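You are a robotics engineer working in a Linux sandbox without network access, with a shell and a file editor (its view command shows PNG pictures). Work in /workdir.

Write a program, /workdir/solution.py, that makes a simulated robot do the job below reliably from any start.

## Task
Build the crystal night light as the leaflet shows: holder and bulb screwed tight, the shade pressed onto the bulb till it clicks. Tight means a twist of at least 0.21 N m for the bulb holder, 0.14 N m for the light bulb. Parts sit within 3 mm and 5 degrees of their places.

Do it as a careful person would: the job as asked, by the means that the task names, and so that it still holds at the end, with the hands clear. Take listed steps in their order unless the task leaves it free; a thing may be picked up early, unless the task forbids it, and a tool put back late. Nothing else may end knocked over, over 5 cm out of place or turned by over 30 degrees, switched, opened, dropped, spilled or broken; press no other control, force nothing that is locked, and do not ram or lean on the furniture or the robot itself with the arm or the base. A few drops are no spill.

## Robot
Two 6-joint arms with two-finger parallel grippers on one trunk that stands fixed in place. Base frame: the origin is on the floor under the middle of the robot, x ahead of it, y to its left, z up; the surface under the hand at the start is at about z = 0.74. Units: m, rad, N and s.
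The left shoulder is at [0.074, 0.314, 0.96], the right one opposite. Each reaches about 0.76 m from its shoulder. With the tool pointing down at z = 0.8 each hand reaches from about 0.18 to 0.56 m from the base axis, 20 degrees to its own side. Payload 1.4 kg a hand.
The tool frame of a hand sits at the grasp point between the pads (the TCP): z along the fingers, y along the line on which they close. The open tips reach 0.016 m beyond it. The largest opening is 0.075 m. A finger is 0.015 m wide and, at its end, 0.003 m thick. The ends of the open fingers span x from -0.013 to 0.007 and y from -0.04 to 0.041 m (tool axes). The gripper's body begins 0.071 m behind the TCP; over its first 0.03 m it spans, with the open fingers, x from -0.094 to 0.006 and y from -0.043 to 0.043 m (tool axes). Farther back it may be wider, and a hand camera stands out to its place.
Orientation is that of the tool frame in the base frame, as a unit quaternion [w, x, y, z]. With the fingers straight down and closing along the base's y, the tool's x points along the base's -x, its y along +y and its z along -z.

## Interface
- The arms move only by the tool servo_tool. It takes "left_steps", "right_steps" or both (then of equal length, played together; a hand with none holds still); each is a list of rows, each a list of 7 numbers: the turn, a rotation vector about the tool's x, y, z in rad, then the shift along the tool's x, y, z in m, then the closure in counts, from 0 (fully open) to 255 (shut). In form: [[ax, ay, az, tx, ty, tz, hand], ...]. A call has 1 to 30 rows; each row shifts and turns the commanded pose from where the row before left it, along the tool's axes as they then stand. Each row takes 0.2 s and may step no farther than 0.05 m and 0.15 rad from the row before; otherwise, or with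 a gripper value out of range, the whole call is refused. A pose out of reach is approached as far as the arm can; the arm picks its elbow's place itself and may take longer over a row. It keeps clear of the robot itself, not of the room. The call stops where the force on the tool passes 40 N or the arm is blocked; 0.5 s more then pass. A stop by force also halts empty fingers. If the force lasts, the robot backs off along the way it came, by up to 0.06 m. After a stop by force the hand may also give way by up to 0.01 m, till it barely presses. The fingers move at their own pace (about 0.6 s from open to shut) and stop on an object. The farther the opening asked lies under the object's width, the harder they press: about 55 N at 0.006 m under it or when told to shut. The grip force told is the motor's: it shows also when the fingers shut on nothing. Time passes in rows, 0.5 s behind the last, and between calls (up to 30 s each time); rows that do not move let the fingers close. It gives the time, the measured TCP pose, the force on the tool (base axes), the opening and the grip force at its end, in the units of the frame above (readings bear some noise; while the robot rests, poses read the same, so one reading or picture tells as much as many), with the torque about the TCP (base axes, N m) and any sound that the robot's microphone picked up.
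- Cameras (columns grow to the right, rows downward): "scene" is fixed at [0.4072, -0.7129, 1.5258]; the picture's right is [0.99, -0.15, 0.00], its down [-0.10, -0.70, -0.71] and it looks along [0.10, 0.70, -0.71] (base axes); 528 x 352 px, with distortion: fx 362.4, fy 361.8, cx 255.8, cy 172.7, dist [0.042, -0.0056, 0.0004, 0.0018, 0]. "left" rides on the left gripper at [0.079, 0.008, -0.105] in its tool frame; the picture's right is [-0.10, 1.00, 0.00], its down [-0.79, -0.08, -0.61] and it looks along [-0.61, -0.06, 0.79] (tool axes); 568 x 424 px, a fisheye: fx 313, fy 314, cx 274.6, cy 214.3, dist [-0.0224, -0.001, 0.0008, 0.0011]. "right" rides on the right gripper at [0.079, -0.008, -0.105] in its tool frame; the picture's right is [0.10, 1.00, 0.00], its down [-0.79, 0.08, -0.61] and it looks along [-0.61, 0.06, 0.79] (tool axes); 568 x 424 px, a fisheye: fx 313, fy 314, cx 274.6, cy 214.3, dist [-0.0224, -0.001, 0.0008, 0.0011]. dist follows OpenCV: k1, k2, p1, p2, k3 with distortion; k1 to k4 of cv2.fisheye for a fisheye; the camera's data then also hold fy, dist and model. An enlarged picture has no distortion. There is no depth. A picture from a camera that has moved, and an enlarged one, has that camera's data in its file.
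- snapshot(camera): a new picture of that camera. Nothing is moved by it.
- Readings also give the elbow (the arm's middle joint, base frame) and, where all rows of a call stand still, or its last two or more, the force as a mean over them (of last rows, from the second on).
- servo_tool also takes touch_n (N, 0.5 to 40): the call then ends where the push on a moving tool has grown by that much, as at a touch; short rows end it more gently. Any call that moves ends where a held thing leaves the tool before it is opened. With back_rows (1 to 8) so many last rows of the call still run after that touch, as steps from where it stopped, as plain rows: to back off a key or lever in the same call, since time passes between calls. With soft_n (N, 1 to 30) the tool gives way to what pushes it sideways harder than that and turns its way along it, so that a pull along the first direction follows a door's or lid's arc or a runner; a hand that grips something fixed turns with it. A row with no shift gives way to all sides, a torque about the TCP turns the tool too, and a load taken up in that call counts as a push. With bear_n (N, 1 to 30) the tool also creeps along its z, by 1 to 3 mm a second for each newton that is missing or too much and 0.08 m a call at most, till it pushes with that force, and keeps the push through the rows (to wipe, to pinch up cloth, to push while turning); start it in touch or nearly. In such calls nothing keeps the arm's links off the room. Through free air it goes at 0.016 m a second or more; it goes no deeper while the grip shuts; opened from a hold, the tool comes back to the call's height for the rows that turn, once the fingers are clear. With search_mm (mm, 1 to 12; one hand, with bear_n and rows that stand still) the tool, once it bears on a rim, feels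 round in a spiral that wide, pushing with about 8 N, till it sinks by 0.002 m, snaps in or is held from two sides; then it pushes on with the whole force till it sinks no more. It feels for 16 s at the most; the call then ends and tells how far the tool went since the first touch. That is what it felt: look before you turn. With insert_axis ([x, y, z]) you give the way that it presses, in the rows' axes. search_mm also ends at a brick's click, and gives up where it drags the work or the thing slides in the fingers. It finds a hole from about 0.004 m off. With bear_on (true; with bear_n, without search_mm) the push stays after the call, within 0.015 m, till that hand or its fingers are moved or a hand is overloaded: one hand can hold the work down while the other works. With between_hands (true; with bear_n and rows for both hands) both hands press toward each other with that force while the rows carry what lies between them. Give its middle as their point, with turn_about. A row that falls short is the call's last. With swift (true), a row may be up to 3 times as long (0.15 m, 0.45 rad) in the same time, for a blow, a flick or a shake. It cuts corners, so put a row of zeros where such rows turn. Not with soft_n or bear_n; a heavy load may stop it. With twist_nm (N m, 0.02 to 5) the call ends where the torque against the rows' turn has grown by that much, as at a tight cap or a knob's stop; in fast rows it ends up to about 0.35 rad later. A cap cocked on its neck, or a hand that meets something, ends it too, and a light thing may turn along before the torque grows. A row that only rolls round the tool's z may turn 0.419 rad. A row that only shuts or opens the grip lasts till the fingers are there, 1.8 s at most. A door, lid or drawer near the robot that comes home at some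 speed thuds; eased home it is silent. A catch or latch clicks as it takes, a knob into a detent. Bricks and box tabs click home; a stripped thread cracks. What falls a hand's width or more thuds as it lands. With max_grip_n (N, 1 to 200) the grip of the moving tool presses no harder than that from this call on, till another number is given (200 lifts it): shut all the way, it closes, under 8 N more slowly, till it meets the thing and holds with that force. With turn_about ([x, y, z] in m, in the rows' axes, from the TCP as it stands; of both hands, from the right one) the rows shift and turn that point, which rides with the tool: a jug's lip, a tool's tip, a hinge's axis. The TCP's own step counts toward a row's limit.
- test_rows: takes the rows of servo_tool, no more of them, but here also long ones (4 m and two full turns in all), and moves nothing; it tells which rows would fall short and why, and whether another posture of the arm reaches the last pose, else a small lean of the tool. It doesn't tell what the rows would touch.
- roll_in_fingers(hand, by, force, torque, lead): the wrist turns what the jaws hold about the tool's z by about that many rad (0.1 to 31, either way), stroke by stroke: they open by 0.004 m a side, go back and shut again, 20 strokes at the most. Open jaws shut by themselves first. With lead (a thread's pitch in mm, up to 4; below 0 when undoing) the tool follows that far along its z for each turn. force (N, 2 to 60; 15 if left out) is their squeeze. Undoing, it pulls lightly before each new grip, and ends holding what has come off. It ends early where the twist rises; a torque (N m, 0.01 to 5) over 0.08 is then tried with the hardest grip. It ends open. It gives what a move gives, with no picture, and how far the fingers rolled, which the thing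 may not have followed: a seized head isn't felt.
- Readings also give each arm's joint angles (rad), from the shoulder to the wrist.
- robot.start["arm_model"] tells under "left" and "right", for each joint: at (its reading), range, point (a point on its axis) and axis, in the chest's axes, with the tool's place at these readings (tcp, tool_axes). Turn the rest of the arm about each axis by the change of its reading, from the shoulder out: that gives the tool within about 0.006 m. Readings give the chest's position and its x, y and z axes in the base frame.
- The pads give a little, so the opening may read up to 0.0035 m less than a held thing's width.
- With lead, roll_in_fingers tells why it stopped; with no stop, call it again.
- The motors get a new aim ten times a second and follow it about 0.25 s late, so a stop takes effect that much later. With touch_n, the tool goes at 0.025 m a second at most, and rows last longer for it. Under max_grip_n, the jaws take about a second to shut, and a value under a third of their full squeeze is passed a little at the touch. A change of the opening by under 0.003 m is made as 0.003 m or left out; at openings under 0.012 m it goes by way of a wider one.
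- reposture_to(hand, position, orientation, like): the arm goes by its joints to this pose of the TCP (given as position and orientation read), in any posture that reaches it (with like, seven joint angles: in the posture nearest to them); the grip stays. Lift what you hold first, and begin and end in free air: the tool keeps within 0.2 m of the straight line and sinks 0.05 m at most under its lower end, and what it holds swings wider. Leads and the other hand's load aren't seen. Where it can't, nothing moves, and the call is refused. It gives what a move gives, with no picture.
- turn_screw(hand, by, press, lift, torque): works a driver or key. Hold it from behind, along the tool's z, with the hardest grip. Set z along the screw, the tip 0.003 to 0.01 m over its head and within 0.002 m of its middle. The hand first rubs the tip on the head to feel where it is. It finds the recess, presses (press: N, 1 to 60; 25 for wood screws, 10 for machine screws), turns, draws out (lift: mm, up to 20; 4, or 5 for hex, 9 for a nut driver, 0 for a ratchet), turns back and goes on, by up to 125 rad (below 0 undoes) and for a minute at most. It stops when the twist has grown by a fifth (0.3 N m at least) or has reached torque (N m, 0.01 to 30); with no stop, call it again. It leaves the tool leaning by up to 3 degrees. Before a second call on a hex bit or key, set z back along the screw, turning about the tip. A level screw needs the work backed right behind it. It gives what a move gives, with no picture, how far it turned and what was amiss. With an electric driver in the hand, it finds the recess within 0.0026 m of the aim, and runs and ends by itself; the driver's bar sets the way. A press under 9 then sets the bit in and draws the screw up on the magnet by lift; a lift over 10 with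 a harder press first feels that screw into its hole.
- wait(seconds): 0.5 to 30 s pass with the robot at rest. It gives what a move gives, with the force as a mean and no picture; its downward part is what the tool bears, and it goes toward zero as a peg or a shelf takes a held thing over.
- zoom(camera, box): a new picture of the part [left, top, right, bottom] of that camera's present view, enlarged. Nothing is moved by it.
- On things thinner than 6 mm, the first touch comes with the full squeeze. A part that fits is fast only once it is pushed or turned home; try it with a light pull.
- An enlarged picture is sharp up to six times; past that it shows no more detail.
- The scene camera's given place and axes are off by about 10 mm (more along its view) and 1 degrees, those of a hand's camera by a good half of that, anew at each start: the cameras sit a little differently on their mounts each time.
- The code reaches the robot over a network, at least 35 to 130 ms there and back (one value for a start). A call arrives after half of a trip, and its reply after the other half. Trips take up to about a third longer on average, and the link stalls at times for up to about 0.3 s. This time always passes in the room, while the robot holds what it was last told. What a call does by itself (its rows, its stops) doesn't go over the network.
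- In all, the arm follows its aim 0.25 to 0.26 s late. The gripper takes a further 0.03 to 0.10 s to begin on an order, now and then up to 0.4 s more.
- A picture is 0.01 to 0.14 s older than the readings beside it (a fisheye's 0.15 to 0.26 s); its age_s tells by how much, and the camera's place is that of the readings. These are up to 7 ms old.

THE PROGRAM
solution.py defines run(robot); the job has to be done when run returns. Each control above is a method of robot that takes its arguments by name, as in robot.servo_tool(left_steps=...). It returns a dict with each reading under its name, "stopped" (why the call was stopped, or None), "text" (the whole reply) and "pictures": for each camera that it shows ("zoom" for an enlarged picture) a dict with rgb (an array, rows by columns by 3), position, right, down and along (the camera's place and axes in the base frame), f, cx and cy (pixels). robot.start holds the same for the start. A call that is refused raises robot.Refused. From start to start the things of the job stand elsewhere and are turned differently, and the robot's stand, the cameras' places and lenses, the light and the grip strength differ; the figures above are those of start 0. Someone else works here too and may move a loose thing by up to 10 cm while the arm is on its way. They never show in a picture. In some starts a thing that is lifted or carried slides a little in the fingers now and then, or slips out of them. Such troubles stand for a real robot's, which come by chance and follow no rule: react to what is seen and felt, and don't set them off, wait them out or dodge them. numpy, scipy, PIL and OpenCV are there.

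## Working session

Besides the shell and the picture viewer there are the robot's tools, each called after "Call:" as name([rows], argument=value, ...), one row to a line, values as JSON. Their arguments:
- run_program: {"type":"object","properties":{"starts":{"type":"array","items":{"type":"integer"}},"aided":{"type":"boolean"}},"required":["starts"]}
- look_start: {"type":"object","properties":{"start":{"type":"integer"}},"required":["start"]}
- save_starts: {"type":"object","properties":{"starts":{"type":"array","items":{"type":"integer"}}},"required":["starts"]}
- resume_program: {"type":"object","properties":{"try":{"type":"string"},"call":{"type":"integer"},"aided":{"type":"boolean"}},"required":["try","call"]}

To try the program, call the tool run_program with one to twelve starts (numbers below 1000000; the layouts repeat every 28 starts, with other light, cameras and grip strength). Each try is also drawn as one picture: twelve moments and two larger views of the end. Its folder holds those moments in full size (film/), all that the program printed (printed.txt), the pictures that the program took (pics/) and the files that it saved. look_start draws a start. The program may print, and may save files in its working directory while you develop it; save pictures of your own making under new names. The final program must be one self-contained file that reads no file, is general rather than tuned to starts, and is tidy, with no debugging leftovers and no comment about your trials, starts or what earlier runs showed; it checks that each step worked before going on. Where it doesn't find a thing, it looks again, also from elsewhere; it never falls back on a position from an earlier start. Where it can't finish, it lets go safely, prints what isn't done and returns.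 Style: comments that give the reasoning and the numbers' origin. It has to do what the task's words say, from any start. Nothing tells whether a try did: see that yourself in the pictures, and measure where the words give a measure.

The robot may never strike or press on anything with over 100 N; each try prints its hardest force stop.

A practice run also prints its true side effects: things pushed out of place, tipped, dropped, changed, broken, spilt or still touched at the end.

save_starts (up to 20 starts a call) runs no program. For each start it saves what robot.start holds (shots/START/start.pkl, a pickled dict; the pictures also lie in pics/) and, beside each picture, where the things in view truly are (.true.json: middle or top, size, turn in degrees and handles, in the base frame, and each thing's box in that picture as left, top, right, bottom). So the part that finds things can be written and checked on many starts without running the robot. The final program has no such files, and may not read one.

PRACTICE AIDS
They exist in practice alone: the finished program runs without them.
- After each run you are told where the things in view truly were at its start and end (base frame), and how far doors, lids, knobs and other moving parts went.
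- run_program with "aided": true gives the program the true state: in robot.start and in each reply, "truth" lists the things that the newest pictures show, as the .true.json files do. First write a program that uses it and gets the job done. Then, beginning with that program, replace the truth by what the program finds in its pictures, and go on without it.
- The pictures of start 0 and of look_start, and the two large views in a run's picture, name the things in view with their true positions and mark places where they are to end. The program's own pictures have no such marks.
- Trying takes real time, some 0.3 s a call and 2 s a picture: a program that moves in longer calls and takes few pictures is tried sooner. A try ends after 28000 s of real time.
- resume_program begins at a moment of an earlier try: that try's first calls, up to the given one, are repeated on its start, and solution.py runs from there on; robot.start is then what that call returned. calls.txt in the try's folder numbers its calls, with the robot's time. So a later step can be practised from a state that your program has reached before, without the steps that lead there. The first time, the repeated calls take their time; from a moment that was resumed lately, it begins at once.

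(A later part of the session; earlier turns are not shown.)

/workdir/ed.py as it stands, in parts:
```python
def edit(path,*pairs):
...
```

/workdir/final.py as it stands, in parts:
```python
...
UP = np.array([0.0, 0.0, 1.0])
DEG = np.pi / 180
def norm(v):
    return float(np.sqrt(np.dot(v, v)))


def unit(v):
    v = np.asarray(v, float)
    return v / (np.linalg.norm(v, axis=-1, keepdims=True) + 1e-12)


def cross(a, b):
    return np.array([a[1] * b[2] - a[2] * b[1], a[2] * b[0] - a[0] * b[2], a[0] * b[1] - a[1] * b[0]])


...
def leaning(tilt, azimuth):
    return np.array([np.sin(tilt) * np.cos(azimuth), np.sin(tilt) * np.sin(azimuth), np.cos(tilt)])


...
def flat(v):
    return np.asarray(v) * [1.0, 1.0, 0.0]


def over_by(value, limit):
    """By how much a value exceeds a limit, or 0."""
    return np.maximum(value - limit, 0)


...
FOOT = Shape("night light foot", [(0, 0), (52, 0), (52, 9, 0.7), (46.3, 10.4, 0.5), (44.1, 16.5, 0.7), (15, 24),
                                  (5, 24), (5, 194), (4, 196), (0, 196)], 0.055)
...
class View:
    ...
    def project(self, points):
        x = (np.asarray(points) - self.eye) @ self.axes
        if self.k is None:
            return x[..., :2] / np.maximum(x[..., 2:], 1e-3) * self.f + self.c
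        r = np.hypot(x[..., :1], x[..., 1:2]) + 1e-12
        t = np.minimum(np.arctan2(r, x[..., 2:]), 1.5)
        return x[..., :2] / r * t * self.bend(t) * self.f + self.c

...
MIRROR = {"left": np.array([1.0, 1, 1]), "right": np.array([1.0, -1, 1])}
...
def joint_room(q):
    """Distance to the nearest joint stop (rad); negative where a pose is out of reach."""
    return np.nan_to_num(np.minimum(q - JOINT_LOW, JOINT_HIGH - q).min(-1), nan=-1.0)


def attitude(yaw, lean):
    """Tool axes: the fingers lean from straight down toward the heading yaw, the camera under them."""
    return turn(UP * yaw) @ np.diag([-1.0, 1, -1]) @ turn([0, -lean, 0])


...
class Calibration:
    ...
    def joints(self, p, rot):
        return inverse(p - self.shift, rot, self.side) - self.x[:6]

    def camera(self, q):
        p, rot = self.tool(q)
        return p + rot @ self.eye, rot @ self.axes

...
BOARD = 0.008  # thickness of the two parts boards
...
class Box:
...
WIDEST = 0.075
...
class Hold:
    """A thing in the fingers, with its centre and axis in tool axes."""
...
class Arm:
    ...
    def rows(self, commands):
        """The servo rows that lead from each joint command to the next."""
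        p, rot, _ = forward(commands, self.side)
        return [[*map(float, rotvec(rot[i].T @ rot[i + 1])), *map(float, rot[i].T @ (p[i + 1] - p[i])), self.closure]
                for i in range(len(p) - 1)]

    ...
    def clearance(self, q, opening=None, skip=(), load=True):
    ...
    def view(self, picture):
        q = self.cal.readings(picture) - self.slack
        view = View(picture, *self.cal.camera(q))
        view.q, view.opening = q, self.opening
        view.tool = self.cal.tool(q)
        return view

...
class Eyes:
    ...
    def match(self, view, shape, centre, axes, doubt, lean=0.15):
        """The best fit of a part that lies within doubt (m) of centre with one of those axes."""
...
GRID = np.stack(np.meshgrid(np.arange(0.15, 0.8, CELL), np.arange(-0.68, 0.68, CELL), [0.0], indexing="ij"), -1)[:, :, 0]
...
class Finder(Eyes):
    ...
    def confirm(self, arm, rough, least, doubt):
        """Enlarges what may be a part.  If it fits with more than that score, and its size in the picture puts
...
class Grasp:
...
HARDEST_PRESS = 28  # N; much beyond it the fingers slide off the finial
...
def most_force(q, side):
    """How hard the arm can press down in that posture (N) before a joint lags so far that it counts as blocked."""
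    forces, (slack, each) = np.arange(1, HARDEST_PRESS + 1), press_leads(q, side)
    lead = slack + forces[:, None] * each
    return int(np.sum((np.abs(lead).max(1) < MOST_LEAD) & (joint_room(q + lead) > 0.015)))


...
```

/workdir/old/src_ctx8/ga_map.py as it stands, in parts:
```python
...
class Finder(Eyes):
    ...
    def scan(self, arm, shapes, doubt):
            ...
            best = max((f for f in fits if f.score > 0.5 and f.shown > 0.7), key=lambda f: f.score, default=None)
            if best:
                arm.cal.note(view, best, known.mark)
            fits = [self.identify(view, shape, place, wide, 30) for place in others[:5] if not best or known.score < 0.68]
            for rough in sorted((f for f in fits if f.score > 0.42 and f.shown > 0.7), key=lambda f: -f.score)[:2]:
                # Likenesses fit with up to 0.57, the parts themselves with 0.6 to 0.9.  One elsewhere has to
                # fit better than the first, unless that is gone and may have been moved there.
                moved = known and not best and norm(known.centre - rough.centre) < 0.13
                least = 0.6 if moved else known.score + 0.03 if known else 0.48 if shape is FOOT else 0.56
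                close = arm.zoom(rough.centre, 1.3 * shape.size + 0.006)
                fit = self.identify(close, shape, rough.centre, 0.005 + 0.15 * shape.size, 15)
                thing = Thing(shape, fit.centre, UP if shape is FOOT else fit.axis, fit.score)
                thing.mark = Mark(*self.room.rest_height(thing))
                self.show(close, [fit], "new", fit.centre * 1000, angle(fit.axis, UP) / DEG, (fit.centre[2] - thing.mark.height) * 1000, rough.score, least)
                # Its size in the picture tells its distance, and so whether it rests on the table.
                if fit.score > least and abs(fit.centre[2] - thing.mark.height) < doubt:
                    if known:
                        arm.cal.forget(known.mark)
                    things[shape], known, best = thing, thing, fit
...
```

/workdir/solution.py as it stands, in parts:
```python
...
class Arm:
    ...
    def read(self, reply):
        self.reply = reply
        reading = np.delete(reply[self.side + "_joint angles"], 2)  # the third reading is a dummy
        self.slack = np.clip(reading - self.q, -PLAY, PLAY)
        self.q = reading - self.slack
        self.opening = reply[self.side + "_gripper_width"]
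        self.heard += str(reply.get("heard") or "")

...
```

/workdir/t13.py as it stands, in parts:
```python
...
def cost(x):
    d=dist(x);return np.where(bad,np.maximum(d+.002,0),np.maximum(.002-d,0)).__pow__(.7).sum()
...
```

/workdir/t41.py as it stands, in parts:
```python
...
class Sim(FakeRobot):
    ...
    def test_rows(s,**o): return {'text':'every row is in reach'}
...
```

```bash
cd /workdir && ls && python3 fin.py && awk 'length>125 {print FILENAME": "FNR": "length}' src/*.py
```

```text
__pycache__
an1.py
an2.py
an3.py
an4.py
an5.py
an6.py
dev.py
ed.py
fin.py
final.py
kin.py
kin0.py
mk.sh
mont.py
old
pics
reach.py
runs
shots
solution.py
src
start0
t1.py
t10.py
t11.py
t12.py
t13.py
t14.py
t15.py
t16.py
t17.py
t18.py
t19.py
t2.py
t20.py
t21.py
t22.py
t23.py
t24.py
t25.py
t26.py
t27.py
t28.py
t29.py
t3.py
t30.py
t31.py
t32.py
t33.py
t4.py
t40.py
t41.py
t42.py
t43.py
t44.py
t45.py
t46.py
t47.py
t48.py
t49.py
t5.py
t50.py
t51.py
t52.py
t53.py
t54.py
t55.py
t56.py
t57.py
t58.py
t59.py
t6.py
t60.py
t61.py
t62.py
t63.py
t64.py
t65.py
t66.py
t67.py
t68.py
t69.py
t7.py
t70.py
t71.py
t72.py
t73.py
t74.py
t75.py
t76.py
t8.py
t80.py
t81.py
t82.py
t83.py
t84.py
t85.py
t86.py
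t87.py
t9.py
tl.py
v
unused in outline eye
unused in outline axis
undefined set() leftovers []
2625 lines; longest 143
src/c_view.py: 63: 128
src/c_view.py: 218: 132
src/e1.py: 7: 438
src/e10.py: 14: 159
src/e11.py: 5: 169
src/e12.py: 3: 149
src/e12.py: 5: 151
src/e12.py: 10: 209
src/e12.py: 13: 243
src/e12.py: 20: 163
src/e13.py: 6: 156
src/e13.py: 8: 191
src/e13.py: 12: 189
src/e14.py: 9: 155
src/e14.py: 13: 269
src/e15.py: 10: 142
src/e15.py: 17: 166
src/e15.py: 21: 161
src/e15.py: 27: 280
src/e17.py: 13: 148
src/e17.py: 14: 126
src/e17.py: 24: 172
src/e17.py: 36: 185
src/e17.py: 39: 126
src/e18.py: 17: 148
src/e18.py: 18: 126
src/e18.py: 21: 139
src/e18.py: 24: 145
src/e18.py: 37: 185
src/e18.py: 40: 157
src/e19.py: 18: 146
src/e20.py: 5: 141
src/e21.py: 5: 236
src/e21.py: 23: 142
src/e22.py: 6: 160
src/e22.py: 11: 131
src/e23.py: 3: 134
src/e23.py: 9: 214
src/e23.py: 13: 140
src/e24.py: 3: 134
src/e24.py: 7: 168
src/e24.py: 15: 158
src/e25.py: 7: 159
src/e5.py: 13: 290
src/e5.py: 21: 133
src/e7.py: 14: 144
src/e7.py: 18: 148
src/e7.py: 21: 134
src/e7.py: 23: 140
src/e_room.py: 64: 132
src/f_arm.py: 135: 131
src/f_arm.py: 152: 129
src/f_arm.py: 153: 130
src/f_arm.py: 339: 143
src/g_eyes.py: 128: 132
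src/g_eyes.py: 137: 150
src/ga_map.py: 9: 126
src/ga_map.py: 44: 133
src/ga_map.py: 57: 135
src/ga_map.py: 123: 126
src/ga_map.py: 124: 129
src/ga_map.py: 125: 136
src/ga_map.py: 150: 131
src/ga_map.py: 181: 147
src/ga_map.py: 214: 137
src/ga_map.py: 348: 143
src/ga_map.py: 363: 132
src/h_hands.py: 51: 134
src/h_hands.py: 239: 162
src/i_build.py: 46: 136
src/i_build.py: 86: 160
src/j_screw.py: 35: 128
src/j_screw.py: 50: 127
src/j_screw.py: 163: 257
src/k_shade.py: 32: 131
src/k_shade.py: 101: 170
src/k_shade.py: 199: 129
src/l_job.py: 30: 131
src/x0.py: 27: 149
src/x0.py: 30: 136
src/x1.py: 6: 129
src/x1.py: 58: 198
src/x1.py: 64: 129
src/x1.py: 72: 136
src/x1.py: 74: 135
src/x2.py: 17: 153
src/x2.py: 18: 189
src/x2.py: 27: 168
src/x2.py: 33: 147
src/x2.py: 35: 127
src/x2.py: 37: 291
src/x2.py: 41: 137
src/x2.py: 59: 241
src/x2.py: 65: 206
src/x2.py: 66: 181
src/x2.py: 77: 146
```

```bash
cd /workdir && awk 'length>125 {print FNR": "$0}' final.py; cat fin.py; cat ed.py
```

```text
295:         hidden = (t < 1) & (at[..., 2] < 0.017) & (out < np.interp(at[..., 2], [-0.05, -0.015, 0.016], [0.025, 0.0095, 0.0045]))
450:     along, aside = (a.reshape(-1, 1) for a in np.meshgrid(np.linspace(-0.6, 0.6, 9) * shape.radius, np.linspace(-0.009, 0.009, 19)))
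714:         self.studs += [Box(board.centre + board.axes @ [x, y, (BOARD + height) / 2], [width / 2, width / 2, height / 2], board.axes)
902:         return "fall short" not in self.robot.test_rows(**{self.side + "_steps": self.rows([self.command, *chain(*path)])})["text"]
919:                 share = max(float(short[2]) / (norm(rows[n - 1][3:6]) + 0.001), float(short[3]) / (norm(rows[n - 1][:3]) + 0.01))
920:                 self.command = self.q + np.clip(commands[n] + min(share, 1) * (commands[n - 1] - commands[n]) - self.q, -lag, lag)
1106:         between = [[]] + [[self.cal.joints(np.array([0.06, 0.3 * MIRROR[self.side][1], z]) + 0.33 * leaning(np.pi / 2, -b), attitude(-b, 0.7))]
1290:             return [self.match(view, shape, p + rot @ (hold.centre + place * hold.axis) - place * a, [a], wide, 0.04) for a in axes]
1315:     """How a part shows from above: its radius there and its middle's usual height (m); its colour against the table's, as the
1350:     r, g, b = cv2.split(np.log(cv2.remap(cv2.GaussianBlur(view.rgb, (0, 0), 0.8), u.astype(np.float32), None, cv2.INTER_LINEAR) + 4))
1363:     hidden = cv2.remap(cv2.dilate(mask, np.ones((3, 3))), view.project(GRID + height * UP).astype(np.float32), None, cv2.INTER_NEAREST)
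1429:     lines = np.array([(y * side + z * slope, side) for y in np.linspace(-0.19, 0.19, 8) for z in (0.003, 0.094, 0.182, 0.268)]
1430:                      + [(y * side + z * slope, slope) for y in np.linspace(-0.206, 0.206, 5) for z in np.linspace(0.03, 0.25, 6)]
1431:                      + [((0.035 * np.cos(a) - 0.152) * side + (0.035 * np.sin(a) + 0.046) * slope, np.cos(a) * slope - np.sin(a) * side)
1456: FROM_ABOVE = [(10, 0), (5, -70), (5, 70), (25, 0), (25, -50), (25, 50), (40, 0), (45, -70), (45, 70), (45, -35), (45, 35), (55, 0)]
1519:                 fit = self.confirm(arm, rough, 0.6 if moved else known.score + 0.03 if known else 0.48 if shape is FOOT else 0.56, doubt)
1742:         return [Grasp(p[n], rot[n], Hold(thing, rot[n].T @ (thing.centre - p[n]), rot[n].T @ axis[n]), cost[n], k[n], lack[n] > 0.001)
1994:             q = arm.cal.joints(np.r_[[p[0] - 0.05 * unit(flat(rot[:, 2])) + 0.02 * UP], p, [p[-1] - 0.04 * unit(flat(rot[:, 2]))]], rot)
2196:                 cost = (100 * over_by(0.025, arm.clearance(q, WIDEST, self.lamp).min()) + 3 * over_by(0.25, joint_room(q).min())
2402:                 cost = (HARDEST_PRESS - most_force(q[0], arm.side)) / 5 + 3 * over_by(0.15, joint_room(q).min()) + 0.3 * abs(aside)
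2561:         aside = cross(UP, unit(flat(candle.centre - watcher.cal.camera(watcher.q)[0])))  # without the bulb, distances are unsure
"""Makes the tidy program from the sources: drops the logging lines and checks for leftovers."""
import ast,glob,re,sys
src=open('/workdir/src/head.txt').read()+''.join(open(f).read() for f in sorted(glob.glob('/workdir/src/[a-w]*_*.py')))
src=re.sub(r'    def (say|show|truth)\(self.*\n        pass\n\n','',src)
src=''.join(l for l in src.splitlines(True) if not re.match(r'\s*self\.(say|show|truth|checkpoint)\(',l))
src=src.rstrip('\n')+'\n\n\ndef run(robot):\n    Job(robot).build()\n'
src=re.sub(r'\n{4,}','\n\n\n',src)
src=re.sub(r'([^\n])\n\n(# -{20})',r'\1\n\n\n\2',src)
tree=ast.parse(src)
names=[n.id for n in ast.walk(tree) if isinstance(n,ast.Name) and isinstance(n.ctx,ast.Load)]
attrs=[n.attr for n in ast.walk(tree) if isinstance(n,ast.Attribute) and isinstance(n.ctx,ast.Load)]
for f in ast.walk(tree):
    if isinstance(f,(ast.FunctionDef,ast.ClassDef)) and f.name not in names+attrs+['run','__init__']: print('unused',f.name)
    if isinstance(f,ast.FunctionDef):
        loads={n.id for n in ast.walk(f) if isinstance(n,ast.Name) and isinstance(n.ctx,ast.Load)}
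        for n in {n.id for n in ast.walk(f) if isinstance(n,ast.Name) and isinstance(n.ctx,ast.Store)}|{a.arg for a in f.args.args}:
            if n not in loads and n not in ('_','self'): print('unused in',f.name,n)
for n in ast.walk(tree):
    if isinstance(n,ast.Attribute) and isinstance(n.ctx,ast.Store) and n.attr not in attrs: print('unused attribute',n.attr)
for s in tree.body:
    if isinstance(s,ast.Assign):
        for n in ast.walk(s):
            if isinstance(n,ast.Name) and isinstance(n.ctx,ast.Store) and n.id not in names: print('unused global',n.id)
    if isinstance(s,(ast.Import,ast.ImportFrom)):
        for a in s.names:
            if (a.asname or a.name) not in names: print('unused import',a.name)
import builtins
stores={n.id for n in ast.walk(tree) if isinstance(n,ast.Name) and isinstance(n.ctx,ast.Store)}|{n.arg for n in ast.walk(tree) if isinstance(n,ast.arg)}|{n.name for n in ast.walk(tree) if isinstance(n,(ast.FunctionDef,ast.ClassDef,ast.ExceptHandler))}|{a.asname or a.name for n in tree.body if isinstance(n,(ast.Import,ast.ImportFrom)) for a in n.names}
print('undefined',{n for n in names if n not in stores and not hasattr(builtins,n)},'leftovers',re.findall(r'\b(?:say|truth|checkpoint|traceback)\b',src))
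print(len(src.splitlines()),'lines; longest',max(map(len,src.splitlines())))
open(sys.argv[1] if sys.argv[1:] else '/workdir/final.py','w').write(src)
def edit(path,*pairs):
    s=open(path).read()
    for a,b in zip(pairs[::2],pairs[1::2]):
        if isinstance(a,tuple):
            i=s.index(a[0]);k=s.index(a[1],i) if a[1] else len(s);assert s.count(a[0])==1,a[0];s=s[:i]+b+s[k:]
        else:
            assert s.count(a)==1,(s.count(a),a);s=s.replace(a,b)
    open(path,'w').write(s)
```

```bash
cd /workdir && for n in 295 450 714 902 919 1106 1290 1315 1350 1363 1429 1456 1519 1742 1994 2196 2402 2561; do echo "--- $n"; sed -n "$((n-2)),$((n+4))p" final.py; done
```

```text
--- 295
        at = eye + t[..., None] * way
        out = np.abs(at[..., 1]) - self.opening / 2
        hidden = (t < 1) & (at[..., 2] < 0.017) & (out < np.interp(at[..., 2], [-0.05, -0.015, 0.016], [0.025, 0.0095, 0.0045]))
        hidden &= (out > -0.0005) | (at[..., 2] < -0.058)
        # Their pads, whose far edges slope back at 45 degrees.
        t = (np.sign(way[..., 1]) * (self.opening / 2 + 0.001) - eye[1]) / (way[..., 1] + 1e-12)
        at = eye + t[..., None] * way
--- 450
    ways = (np.c_[np.cos(phi), np.sin(phi)] @ np.array(across(toward)))[:, None]
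    normals = np.cross(toward, ways)
    along, aside = (a.reshape(-1, 1) for a in np.meshgrid(np.linspace(-0.6, 0.6, 9) * shape.radius, np.linspace(-0.009, 0.009, 19)))
    band = view.agreement(fit.centre + along * ways + aside * normals, ways, shrink, 1.0)
    scores = band.max() * np.exp(-(axes @ normals[band.argmax(), 0] / (7 * DEG)) ** 2)

    facing = np.abs(axes @ toward) > np.cos(54 * DEG)
--- 714
    def add_board(self, board, studs):
        self.boards.append(board)
        self.studs += [Box(board.centre + board.axes @ [x, y, (BOARD + height) / 2], [width / 2, width / 2, height / 2], board.axes)
                       for x, y, width, height in np.array(studs) * 1e-3]

    def level(self, point):
        """Height of the surface under a point."""
--- 902
        leads = [b + np.sign(b - a) * friction_lag(b) for a, b in zip([self.q] + stops, stops)]
        path = [np.linspace(a, b, 24 // len(stops) + 1)[1:] for a, b in zip([self.command] + leads, leads)]
        return "fall short" not in self.robot.test_rows(**{self.side + "_steps": self.rows([self.command, *chain(*path)])})["text"]

    def send(self, commands, rest=1, pause=0, may_stop=False, **options):
        """Plays joint commands as servo rows, with still rows before and after; tells whether all ran."""
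        commands = [self.command] * (1 + pause) + list(commands)
--- 919
            elif short:  # a row out of reach is the last, and the command stays about that far before its end
                n, lag = i + int(short[1]), 2 * friction_lag(self.q)
                share = max(float(short[2]) / (norm(rows[n - 1][3:6]) + 0.001), float(short[3]) / (norm(rows[n - 1][:3]) + 0.01))
                self.command = self.q + np.clip(commands[n] + min(share, 1) * (commands[n - 1] - commands[n]) - self.q, -lag, lag)
            cut = reply["stopped"] or any("out of reach" in key for key in reply)
            self.feel_load(reply["stopped"] or "")
            if reply["stopped"] and not may_stop:
--- 1106
            return found

        between = [[]] + [[self.cal.joints(np.array([0.06, 0.3 * MIRROR[self.side][1], z]) + 0.33 * leaning(np.pi / 2, -b), attitude(-b, 0.7))]
                          for z in (1.02, 1.12) for b in (ends[:, 0].mean() * MIRROR[self.side][1],)]
        ways = [[self.q] + a + m + b + [goal] for a in raised(0) for b in raised(1) for m in between]
        ways.sort(key=lambda w: np.abs(np.diff(w, axis=0) * [2, 2, 2, 1, 1, 0.5]).max(1).sum() + 0.1 * len(w))

--- 1290
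            place = GRIPS[shape].place
            axes = [rot @ pivoted(hold, a * DEG).axis for a in swings]
            return [self.match(view, shape, p + rot @ (hold.centre + place * hold.axis) - place * a, [a], wide, 0.04) for a in axes]

        # Mostly it sits as before, so another pose has to have a fifth more support.
        fit = look([0], doubt)[0]
        for least, swings, wide in ((0.9, (-8, -4, 4, 8), doubt), (0.62, range(-40, 41, 5), 0.012)):
--- 1315

class Looks:
    """How a part shows from above: its radius there and its middle's usual height (m); its colour against the table's, as the
    logarithms of brightness, red over blue and excess of green; how far each of these may be off
    (twice what different light makes of them); the mix of them in which it stands out, and by how
    much at least; and the tilts (degrees) at which it can rest, on the level or over a board's edge."""

--- 1350
    seen = view.usable(u) & ~view.covered(points) & (unit(view.eye - points)[..., 2] > 0.42)
    seen = cv2.erode(seen.astype(np.uint8), np.ones((7, 7))) > 0
    r, g, b = cv2.split(np.log(cv2.remap(cv2.GaussianBlur(view.rgb, (0, 0), 0.8), u.astype(np.float32), None, cv2.INTER_LINEAR) + 4))
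    colours = np.dstack([(r + g + b) / 3, r - b, g - (r + b) / 2])
    # The bare table is the brightest wide surface.
    middle = colours[seen & (np.abs(GRID[..., 0] - 0.42) < 0.2) & (np.abs(GRID[..., 1]) < 0.55)]
    colours -= np.median(middle[middle[:, 0] > np.quantile(middle[:, 0], 0.7)], 0)
--- 1363
    for thing in things:
        cv2.fillConvexPoly(mask, cv2.convexHull(np.round(view.project(thing.hull())).astype(np.int32)), 1)
    hidden = cv2.remap(cv2.dilate(mask, np.ones((3, 3))), view.project(GRID + height * UP).astype(np.float32), None, cv2.INTER_NEAREST)
    return top * (hidden == 0)[..., None]


def smoothed(image, width):
--- 1429
    lean = turn([0, 28 * DEG, 0])
    _, side, slope = lean.T
    lines = np.array([(y * side + z * slope, side) for y in np.linspace(-0.19, 0.19, 8) for z in (0.003, 0.094, 0.182, 0.268)]
                     + [(y * side + z * slope, slope) for y in np.linspace(-0.206, 0.206, 5) for z in np.linspace(0.03, 0.25, 6)]
                     + [((0.035 * np.cos(a) - 0.152) * side + (0.035 * np.sin(a) + 0.046) * slope, np.cos(a) * slope - np.sin(a) * side)
                        for a in np.arange(12) * 30 * DEG])
    places = np.stack(np.meshgrid(np.arange(0.5, 0.82, 0.008), np.arange(-0.3, 0.3, 0.008), [TABLE]), -1).reshape(-1, 1, 3)
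--- 1456
OUTPOSTS = [(0.5, 0.4, 0.98, 15, 20), (0.32, 0.47, 0.98, 55, 25), (0.24, 0.12, 1.0, -70, 5), (0.42, 0.05, 1.01, -35, 25)]
# Leans and headings aside (degrees) for a close look from above and from the side.
FROM_ABOVE = [(10, 0), (5, -70), (5, 70), (25, 0), (25, -50), (25, 50), (40, 0), (45, -70), (45, 70), (45, -35), (45, 35), (55, 0)]
FROM_THE_SIDE = [(50, 0), (50, -40), (50, 40), (60, 0)]


class Finder(Eyes):
--- 1519
                # fit better than the first, unless that is gone and may have been moved there.
                moved = known and not best and norm(known.centre - rough.centre) < 0.13
                fit = self.confirm(arm, rough, 0.6 if moved else known.score + 0.03 if known else 0.48 if shape is FOOT else 0.56, doubt)
                if fit:
                    known, best = self.room.things[shape], fit
            view.screens = []
            if best:
--- 1742
        for failed in self.tried.get(shape, []):  # a grasp that has not worked is not tried again soon
            cost += 1.5 * (np.linalg.norm(rot - failed, axis=(1, 2)) < 0.5)
        return [Grasp(p[n], rot[n], Hold(thing, rot[n].T @ (thing.centre - p[n]), rot[n].T @ axis[n]), cost[n], k[n], lack[n] > 0.001)
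                for n in np.argsort(cost) if lack[n] < 0.005]

    def best_opening(self, arm, grasp):
        """The opening that leaves the fingers most room to stray, in toward the thing or out toward others."""
--- 1994
            hold, yaw = hold_at(foot, lean * DEG, height, SEATS[0]), arm.heading(stops[3]) + aside * DEG
            p, rot = upright(hold, stops, yaw)
            q = arm.cal.joints(np.r_[[p[0] - 0.05 * unit(flat(rot[:, 2])) + 0.02 * UP], p, [p[-1] - 0.04 * unit(flat(rot[:, 2]))]], rot)
            if height > top + 0.02 and joint_room(q).min() > 0.12:
                gap = arm.clearance(q, 0.05, self.lamp).min()
                if gap > 0.01:
                    cost = 30 * height + 150 * over_by(0.025, gap) + 3 * over_by(0.4, joint_room(q).min()) + abs(aside) / 100
--- 2196
            if joint_room(q).min() > 0.05:
                # The flatter it lies and the farther round to the left, the more room the right hand has to turn.
                cost = (100 * over_by(0.025, arm.clearance(q, WIDEST, self.lamp).min()) + 3 * over_by(0.25, joint_room(q).min())
                        + 3 * over_by(0.5, q[:, 4].min()) + (aside + 55) / 60 + (84 - lean) / 5)
                options.append((cost, hold, yaw, back))
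        if not options:
            raise Trouble("the left hand can't reach the dish")
--- 2402
            q = arm.cal.joints(np.array([p, p + 0.072 * UP]), rot)
            if joint_room(q).min() > 0.06 and lean_of(hold.axis) < 80 * DEG:
                cost = (HARDEST_PRESS - most_force(q[0], arm.side)) / 5 + 3 * over_by(0.15, joint_room(q).min()) + 0.3 * abs(aside)
                best = min(best, (cost, arm.heading(place) + aside))
        return best

    def best_press(self):
--- 2561
        candle = self.stand_by(watcher)
        offset, axis = self.shade_offset(watcher, candle, np.zeros(3), UP, 0.012)
        aside = cross(UP, unit(flat(candle.centre - watcher.cal.camera(watcher.q)[0])))  # without the bulb, distances are unsure
        if abs(offset @ aside) > 0.003 or abs(axis @ aside) > 5 * DEG:
            raise Trouble("the shade is not square on the bulb")
```

```bash
cd /workdir && cp -r src old/src_ctx15a && cat > w1.py <<'EOF'
from ed import edit
S='/workdir/src/'
edit(S+'c_view.py',
"        hidden = (t < 1) & (at[..., 2] < 0.017) & (out < np.interp(at[..., 2], [-0.05, -0.015, 0.016], [0.025, 0.0095, 0.0045]))\n",
"        thick = np.interp(at[..., 2], [-0.05, -0.015, 0.016], [0.025, 0.0095, 0.0045])\n        hidden = (t < 1) & (at[..., 2] < 0.017) & (out < thick)\n",
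"    along, aside = (a.reshape(-1, 1) for a in np.meshgrid(np.linspace(-0.6, 0.6, 9) * shape.radius, np.linspace(-0.009, 0.009, 19)))\n",
"    grid = np.meshgrid(np.linspace(-0.6, 0.6, 9) * shape.radius, np.linspace(-0.009, 0.009, 19))\n    along, aside = (a.reshape(-1, 1) for a in grid)\n")
edit(S+'e_room.py',
"        self.studs += [Box(board.centre + board.axes @ [x, y, (BOARD + height) / 2], [width / 2, width / 2, height / 2], board.axes)\n                       for x, y, width, height in np.array(studs) * 1e-3]\n",
"        for x, y, width, height in np.array(studs) * 1e-3:\n            centre = board.centre + board.axes @ [x, y, (BOARD + height) / 2]\n            self.studs.append(Box(centre, [width / 2, width / 2, height / 2], board.axes))\n")
edit(S+'f_arm.py',
"""        return "fall short" not in self.robot.test_rows(**{self.side + "_steps": self.rows([self.command, *chain(*path)])})["text"]\n""",
"""        rows = self.rows([self.command, *chain(*path)])\n        return "fall short" not in self.robot.test_rows(**{self.side + "_steps": rows})["text"]\n""",
"""                share = max(float(short[2]) / (norm(rows[n - 1][3:6]) + 0.001), float(short[3]) / (norm(rows[n - 1][:3]) + 0.01))
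                self.command = self.q + np.clip(commands[n] + min(share, 1) * (commands[n - 1] - commands[n]) - self.q, -lag, lag)
""",
"""                row = rows[n - 1]
                share = min(1, max(float(short[2]) / (norm(row[3:6]) + 0.001), float(short[3]) / (norm(row[:3]) + 0.01)))
                self.command = self.q + np.clip(commands[n] + share * (commands[n - 1] - commands[n]) - self.q, -lag, lag)
""",
"""        between = [[]] + [[self.cal.joints(np.array([0.06, 0.3 * MIRROR[self.side][1], z]) + 0.33 * leaning(np.pi / 2, -b), attitude(-b, 0.7))]
                          for z in (1.02, 1.12) for b in (ends[:, 0].mean() * MIRROR[self.side][1],)]
""",
"""        yaw = -ends[:, 0].mean() * MIRROR[self.side][1]
        ahead = np.array([0.06, 0.3 * MIRROR[self.side][1], 0]) + 0.33 * leaning(np.pi / 2, yaw)
        between = [[]] + [[self.cal.joints(ahead + z * UP, attitude(yaw, 0.7))] for z in (1.02, 1.12)]
""")
edit(S+'g_eyes.py',
"""            return [self.match(view, shape, p + rot @ (hold.centre + place * hold.axis) - place * a, [a], wide, 0.04) for a in axes]\n""",
"""            pinched = p + rot @ (hold.centre + place * hold.axis)\n            return [self.match(view, shape, pinched - place * a, [a], wide, 0.04) for a in axes]\n""")
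edit(S+'ga_map.py',
('''    """How a part shows from above: its radius there''','''\n\n'''),
'''    """How a part shows from above: its radius there and its middle's usual height (m); its colour against the
    table's, as the logarithms of brightness, red over blue and excess of green; how far each of these may be off
    (twice what different light makes of them); the mix of them in which it stands out, and by how much at least;
    and the tilts (degrees) at which it can rest, on the level or over a board's edge."""''',
"""    r, g, b = cv2.split(np.log(cv2.remap(cv2.GaussianBlur(view.rgb, (0, 0), 0.8), u.astype(np.float32), None, cv2.INTER_LINEAR) + 4))\n""",
"""    picture = cv2.remap(cv2.GaussianBlur(view.rgb, (0, 0), 0.8), u.astype(np.float32), None, cv2.INTER_LINEAR)\n    r, g, b = cv2.split(np.log(picture + 4))\n""",
"""    hidden = cv2.remap(cv2.dilate(mask, np.ones((3, 3))), view.project(GRID + height * UP).astype(np.float32), None, cv2.INTER_NEAREST)\n""",
"""    pixels = view.project(GRID + height * UP).astype(np.float32)\n    hidden = cv2.remap(cv2.dilate(mask, np.ones((3, 3))), pixels, None, cv2.INTER_NEAREST)\n""",
"""    lines = np.array([(y * side + z * slope, side) for y in np.linspace(-0.19, 0.19, 8) for z in (0.003, 0.094, 0.182, 0.268)]
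                     + [(y * side + z * slope, slope) for y in np.linspace(-0.206, 0.206, 5) for z in np.linspace(0.03, 0.25, 6)]
                     + [((0.035 * np.cos(a) - 0.152) * side + (0.035 * np.sin(a) + 0.046) * slope, np.cos(a) * slope - np.sin(a) * side)
                        for a in np.arange(12) * 30 * DEG])
""",
"""    lines = [(y * side + z * slope, side) for y in np.linspace(-0.19, 0.19, 8) for z in (0.003, 0.094, 0.182, 0.268)]
    lines += [(y * side + z * slope, slope) for y in np.linspace(-0.206, 0.206, 5) for z in np.linspace(0.03, 0.25, 6)]
    for c, s in ((np.cos(a), np.sin(a)) for a in np.arange(12) * 30 * DEG):
        lines.append(((0.035 * c - 0.152) * side + (0.035 * s + 0.046) * slope, c * slope - s * side))
    lines = np.array(lines)
""",
"""FROM_ABOVE = [(10, 0), (5, -70), (5, 70), (25, 0), (25, -50), (25, 50), (40, 0), (45, -70), (45, 70), (45, -35), (45, 35), (55, 0)]\n""",
"""FROM_ABOVE = [(10, 0), (5, -70), (5, 70), (25, 0), (25, -50), (25, 50), (40, 0), (45, -70), (45, 70), (45, -35), (45, 35),\n              (55, 0)]\n""",
"""                fit = self.confirm(arm, rough, 0.6 if moved else known.score + 0.03 if known else 0.48 if shape is FOOT else 0.56, doubt)\n""",
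"""                least = 0.6 if moved else known.score + 0.03 if known else 0.48 if shape is FOOT else 0.56\n                fit = self.confirm(arm, rough, least, doubt)\n""")
edit(S+'h_hands.py',
"""        return [Grasp(p[n], rot[n], Hold(thing, rot[n].T @ (thing.centre - p[n]), rot[n].T @ axis[n]), cost[n], k[n], lack[n] > 0.001)
                for n in np.argsort(cost) if lack[n] < 0.005]
""",
"""        return [Grasp(p[n], rot[n], Hold(thing, rot[n].T @ (thing.centre - p[n]), rot[n].T @ axis[n]),
                      cost[n], k[n], lack[n] > 0.001) for n in np.argsort(cost) if lack[n] < 0.005]
""")
edit(S+'i_build.py',
"""            q = arm.cal.joints(np.r_[[p[0] - 0.05 * unit(flat(rot[:, 2])) + 0.02 * UP], p, [p[-1] - 0.04 * unit(flat(rot[:, 2]))]], rot)\n""",
"""            ahead = unit(flat(rot[:, 2]))\n            q = arm.cal.joints(np.r_[[p[0] - 0.05 * ahead + 0.02 * UP], p, [p[-1] - 0.04 * ahead]], rot)\n""")
edit(S+'j_screw.py',
"""                cost = (100 * over_by(0.025, arm.clearance(q, WIDEST, self.lamp).min()) + 3 * over_by(0.25, joint_room(q).min())\n""",
"""                gap = arm.clearance(q, WIDEST, self.lamp).min()\n                cost = (100 * over_by(0.025, gap) + 3 * over_by(0.25, joint_room(q).min())\n""")
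edit(S+'k_shade.py',
"""                cost = (HARDEST_PRESS - most_force(q[0], arm.side)) / 5 + 3 * over_by(0.15, joint_room(q).min()) + 0.3 * abs(aside)\n""",
"""                lacking = HARDEST_PRESS - most_force(q[0], arm.side)\n                cost = lacking / 5 + 3 * over_by(0.15, joint_room(q).min()) + 0.3 * abs(aside)\n""",
"""        aside = cross(UP, unit(flat(candle.centre - watcher.cal.camera(watcher.q)[0])))  # without the bulb, distances are unsure\n""",
"""        # With the bulb hidden, distances are unsure: only what lies across the line of sight is judged.\n        aside = cross(UP, unit(flat(candle.centre - watcher.cal.camera(watcher.q)[0])))\n""")
EOF
PYTHONPATH=. python3 w1.py && python3 fin.py && awk 'length>125 {print FNR": "$0}' final.py; grep -n "def leaflet\|def find_leaflet" -A32 final.py | head -60; grep -n "yaw = -ends" -B28 -A14 final.py
```

```text
unused in outline axis
unused in outline eye
undefined set() leftovers []
2641 lines; longest 125
1433:def find_leaflet(views):
1434-    """The leaflet, as a box with a centimetre to spare.  It is an A3 sheet that leans back by 28 degrees,
1435-    ruled into four by three panels, with a big circle in the last."""
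1436-    lean = turn([0, 28 * DEG, 0])
1437-    _, side, slope = lean.T
1438-    lines = [(y * side + z * slope, side) for y in np.linspace(-0.19, 0.19, 8) for z in (0.003, 0.094, 0.182, 0.268)]
1439-    lines += [(y * side + z * slope, slope) for y in np.linspace(-0.206, 0.206, 5) for z in np.linspace(0.03, 0.25, 6)]
1440-    for c, s in ((np.cos(a), np.sin(a)) for a in np.arange(12) * 30 * DEG):
1441-        lines.append(((0.035 * c - 0.152) * side + (0.035 * s + 0.046) * slope, c * slope - s * side))
1442-    lines = np.array(lines)
1443-    places = np.stack(np.meshgrid(np.arange(0.5, 0.82, 0.008), np.arange(-0.3, 0.3, 0.008), [TABLE]), -1).reshape(-1, 1, 3)
1444-
1445-    def best(yaw):
1446-        points, ways = np.moveaxis(lines @ turn(UP * yaw).T, 1, 0)
1447-        score = sum(view.agreement(places + points, ways, 2, 2.0) for view in views)
1448-        return score.max(), score.argmax(), yaw
1449-
1450-    _, n, yaw = max(best(yaw) for yaw in np.arange(-27, 28, 3) * DEG)
1451-    axes = turn(UP * yaw) @ lean
1452-    return Box(places[n, 0] + axes @ [0.04, 0, 0.149], [0.05, 0.22, 0.159], axes)
1453-
1454-
1455-# ----------------------------------------------------------------------------------------------
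1456-# Finding things
1457-# ----------------------------------------------------------------------------------------------
1458-# Places to look from, for the left hand: x, y, z of the TCP, heading and lean (degrees).  They are
1459-# over the rod's tip, cover the table's half, and turn each joint both ways for the calibration.
1460-LOOKOUTS = [(0.26, 0.3, 0.99, 0, 0), (0.42, 0.3, 0.98, 0, 5), (0.38, 0.25, 0.98, 70, 0), (0.36, 0.38, 0.98, -80, 0),
1461-            (0.32, 0.15, 1.0, -45, 12), (0.3, 0.42, 0.98, 25, 5), (0.46, 0.2, 0.99, -10, 20)]
1462-OWN = {"left": [FOOT] + STACK, "right": [FOOT, HOLDER, BULB, SHADE]}  # what lies in front of each arm
1463-# More places for a thing that has got away: far ahead, far out, close to the robot and in the middle.
1464-OUTPOSTS = [(0.5, 0.4, 0.98, 15, 20), (0.32, 0.47, 0.98, 55, 25), (0.24, 0.12, 1.0, -70, 5), (0.42, 0.05, 1.01, -35, 25)]
1465-# Leans and headings aside (degrees) for a close look from above and from the side.
1083-        skip = list(skip) + ([self.held.thing.shape] if self.held else [])
1084-        d = np.minimum(self.room.floor_distance(centres), self.room.distance(centres, skip))
1085-        theirs, sizes = self.other.spheres(self.other.q)
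1086-        big = sizes > 0.012
1087-        d = np.minimum(d, (np.linalg.norm(centres[..., None, :] - theirs[big], axis=-1) - sizes[big] - 0.015).min(-1))
1088-        return (d - radii).min(-1)
1089-
1090-    def route(self, goal, margin=0.03):
1091-        """Joint waypoints to the goal that keep the margin, but for a cone round each end."""
1092-        ends = np.array([self.q, goal])
1093-        spare, (places, rots) = self.clearance(ends), self.cal.tool(ends)
1094-
1095-        def shortfall(stops):
1096-            q = np.concatenate([np.linspace(a, b, 3 + int(np.abs(b - a).max() / 0.06)) for a, b in zip(stops, stops[1:])])
1097-            away = np.linalg.norm(self.cal.tool(q)[0][:, None] - places, axis=2)
1098-            return float(np.max(np.minimum(margin, (spare - 0.004 + 0.15 * away).min(1)) - self.clearance(q)))
1099-
1100-        def raised(k):
1101-            """The end itself, and poses over it that are in reach, leaning more where they must."""
1102-            found = [[]]
1103-            for height in (places[k][2] + 0.05, 0.9, 1.0, 1.08):
1104-                for tip in (0.0, 0.3, 0.6):
1105-                    q = self.cal.joints(np.r_[places[k][:2], height], rots[k] @ turn([0, -tip, 0]))
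1106-                    if height > places[k][2] + 0.02 and joint_room(q) > 0.05:
1107-                        found.append([q])
1108-                        break
1109-            return found
1110-
1111:        yaw = -ends[:, 0].mean() * MIRROR[self.side][1]
1112-        ahead = np.array([0.06, 0.3 * MIRROR[self.side][1], 0]) + 0.33 * leaning(np.pi / 2, yaw)
1113-        between = [[]] + [[self.cal.joints(ahead + z * UP, attitude(yaw, 0.7))] for z in (1.02, 1.12)]
1114-        ways = [[self.q] + a + m + b + [goal] for a in raised(0) for b in raised(1) for m in between]
1115-        ways.sort(key=lambda w: np.abs(np.diff(w, axis=0) * [2, 2, 2, 1, 1, 0.5]).max(1).sum() + 0.1 * len(w))
1116-
1117-        def passable():
1118-            """The ways that keep the margin, shortest first, and then those that keep much of it."""
1119-            narrow = []
1120-            for way in ways:
1121-                short = shortfall(way)
1122-                if short <= 0:
1123-                    yield way
1124-                elif short < 0.6 * margin:
1125-                    narrow.append((short, way))
```

```bash
cd /workdir && (time python3 t41.py 1 13) 2>&1 | tail -20; python3 fin.py solution.py; python3 -c "import ast;ast.parse(open('solution.py').read())"; tail -5 solution.py
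```

```text
--- 1
   end 10 t 492 calls 265 cpu 10
--- 13
   end 10 t 478 calls 256 cpu 10

real	0m21.491s
user	0m21.417s
sys	0m0.173s
unused in outline eye
unused in outline axis
undefined set() leftovers []
2641 lines; longest 125
            print("The hands are not clear, because %s." % trouble)


def run(robot):
    Job(robot).build()
```

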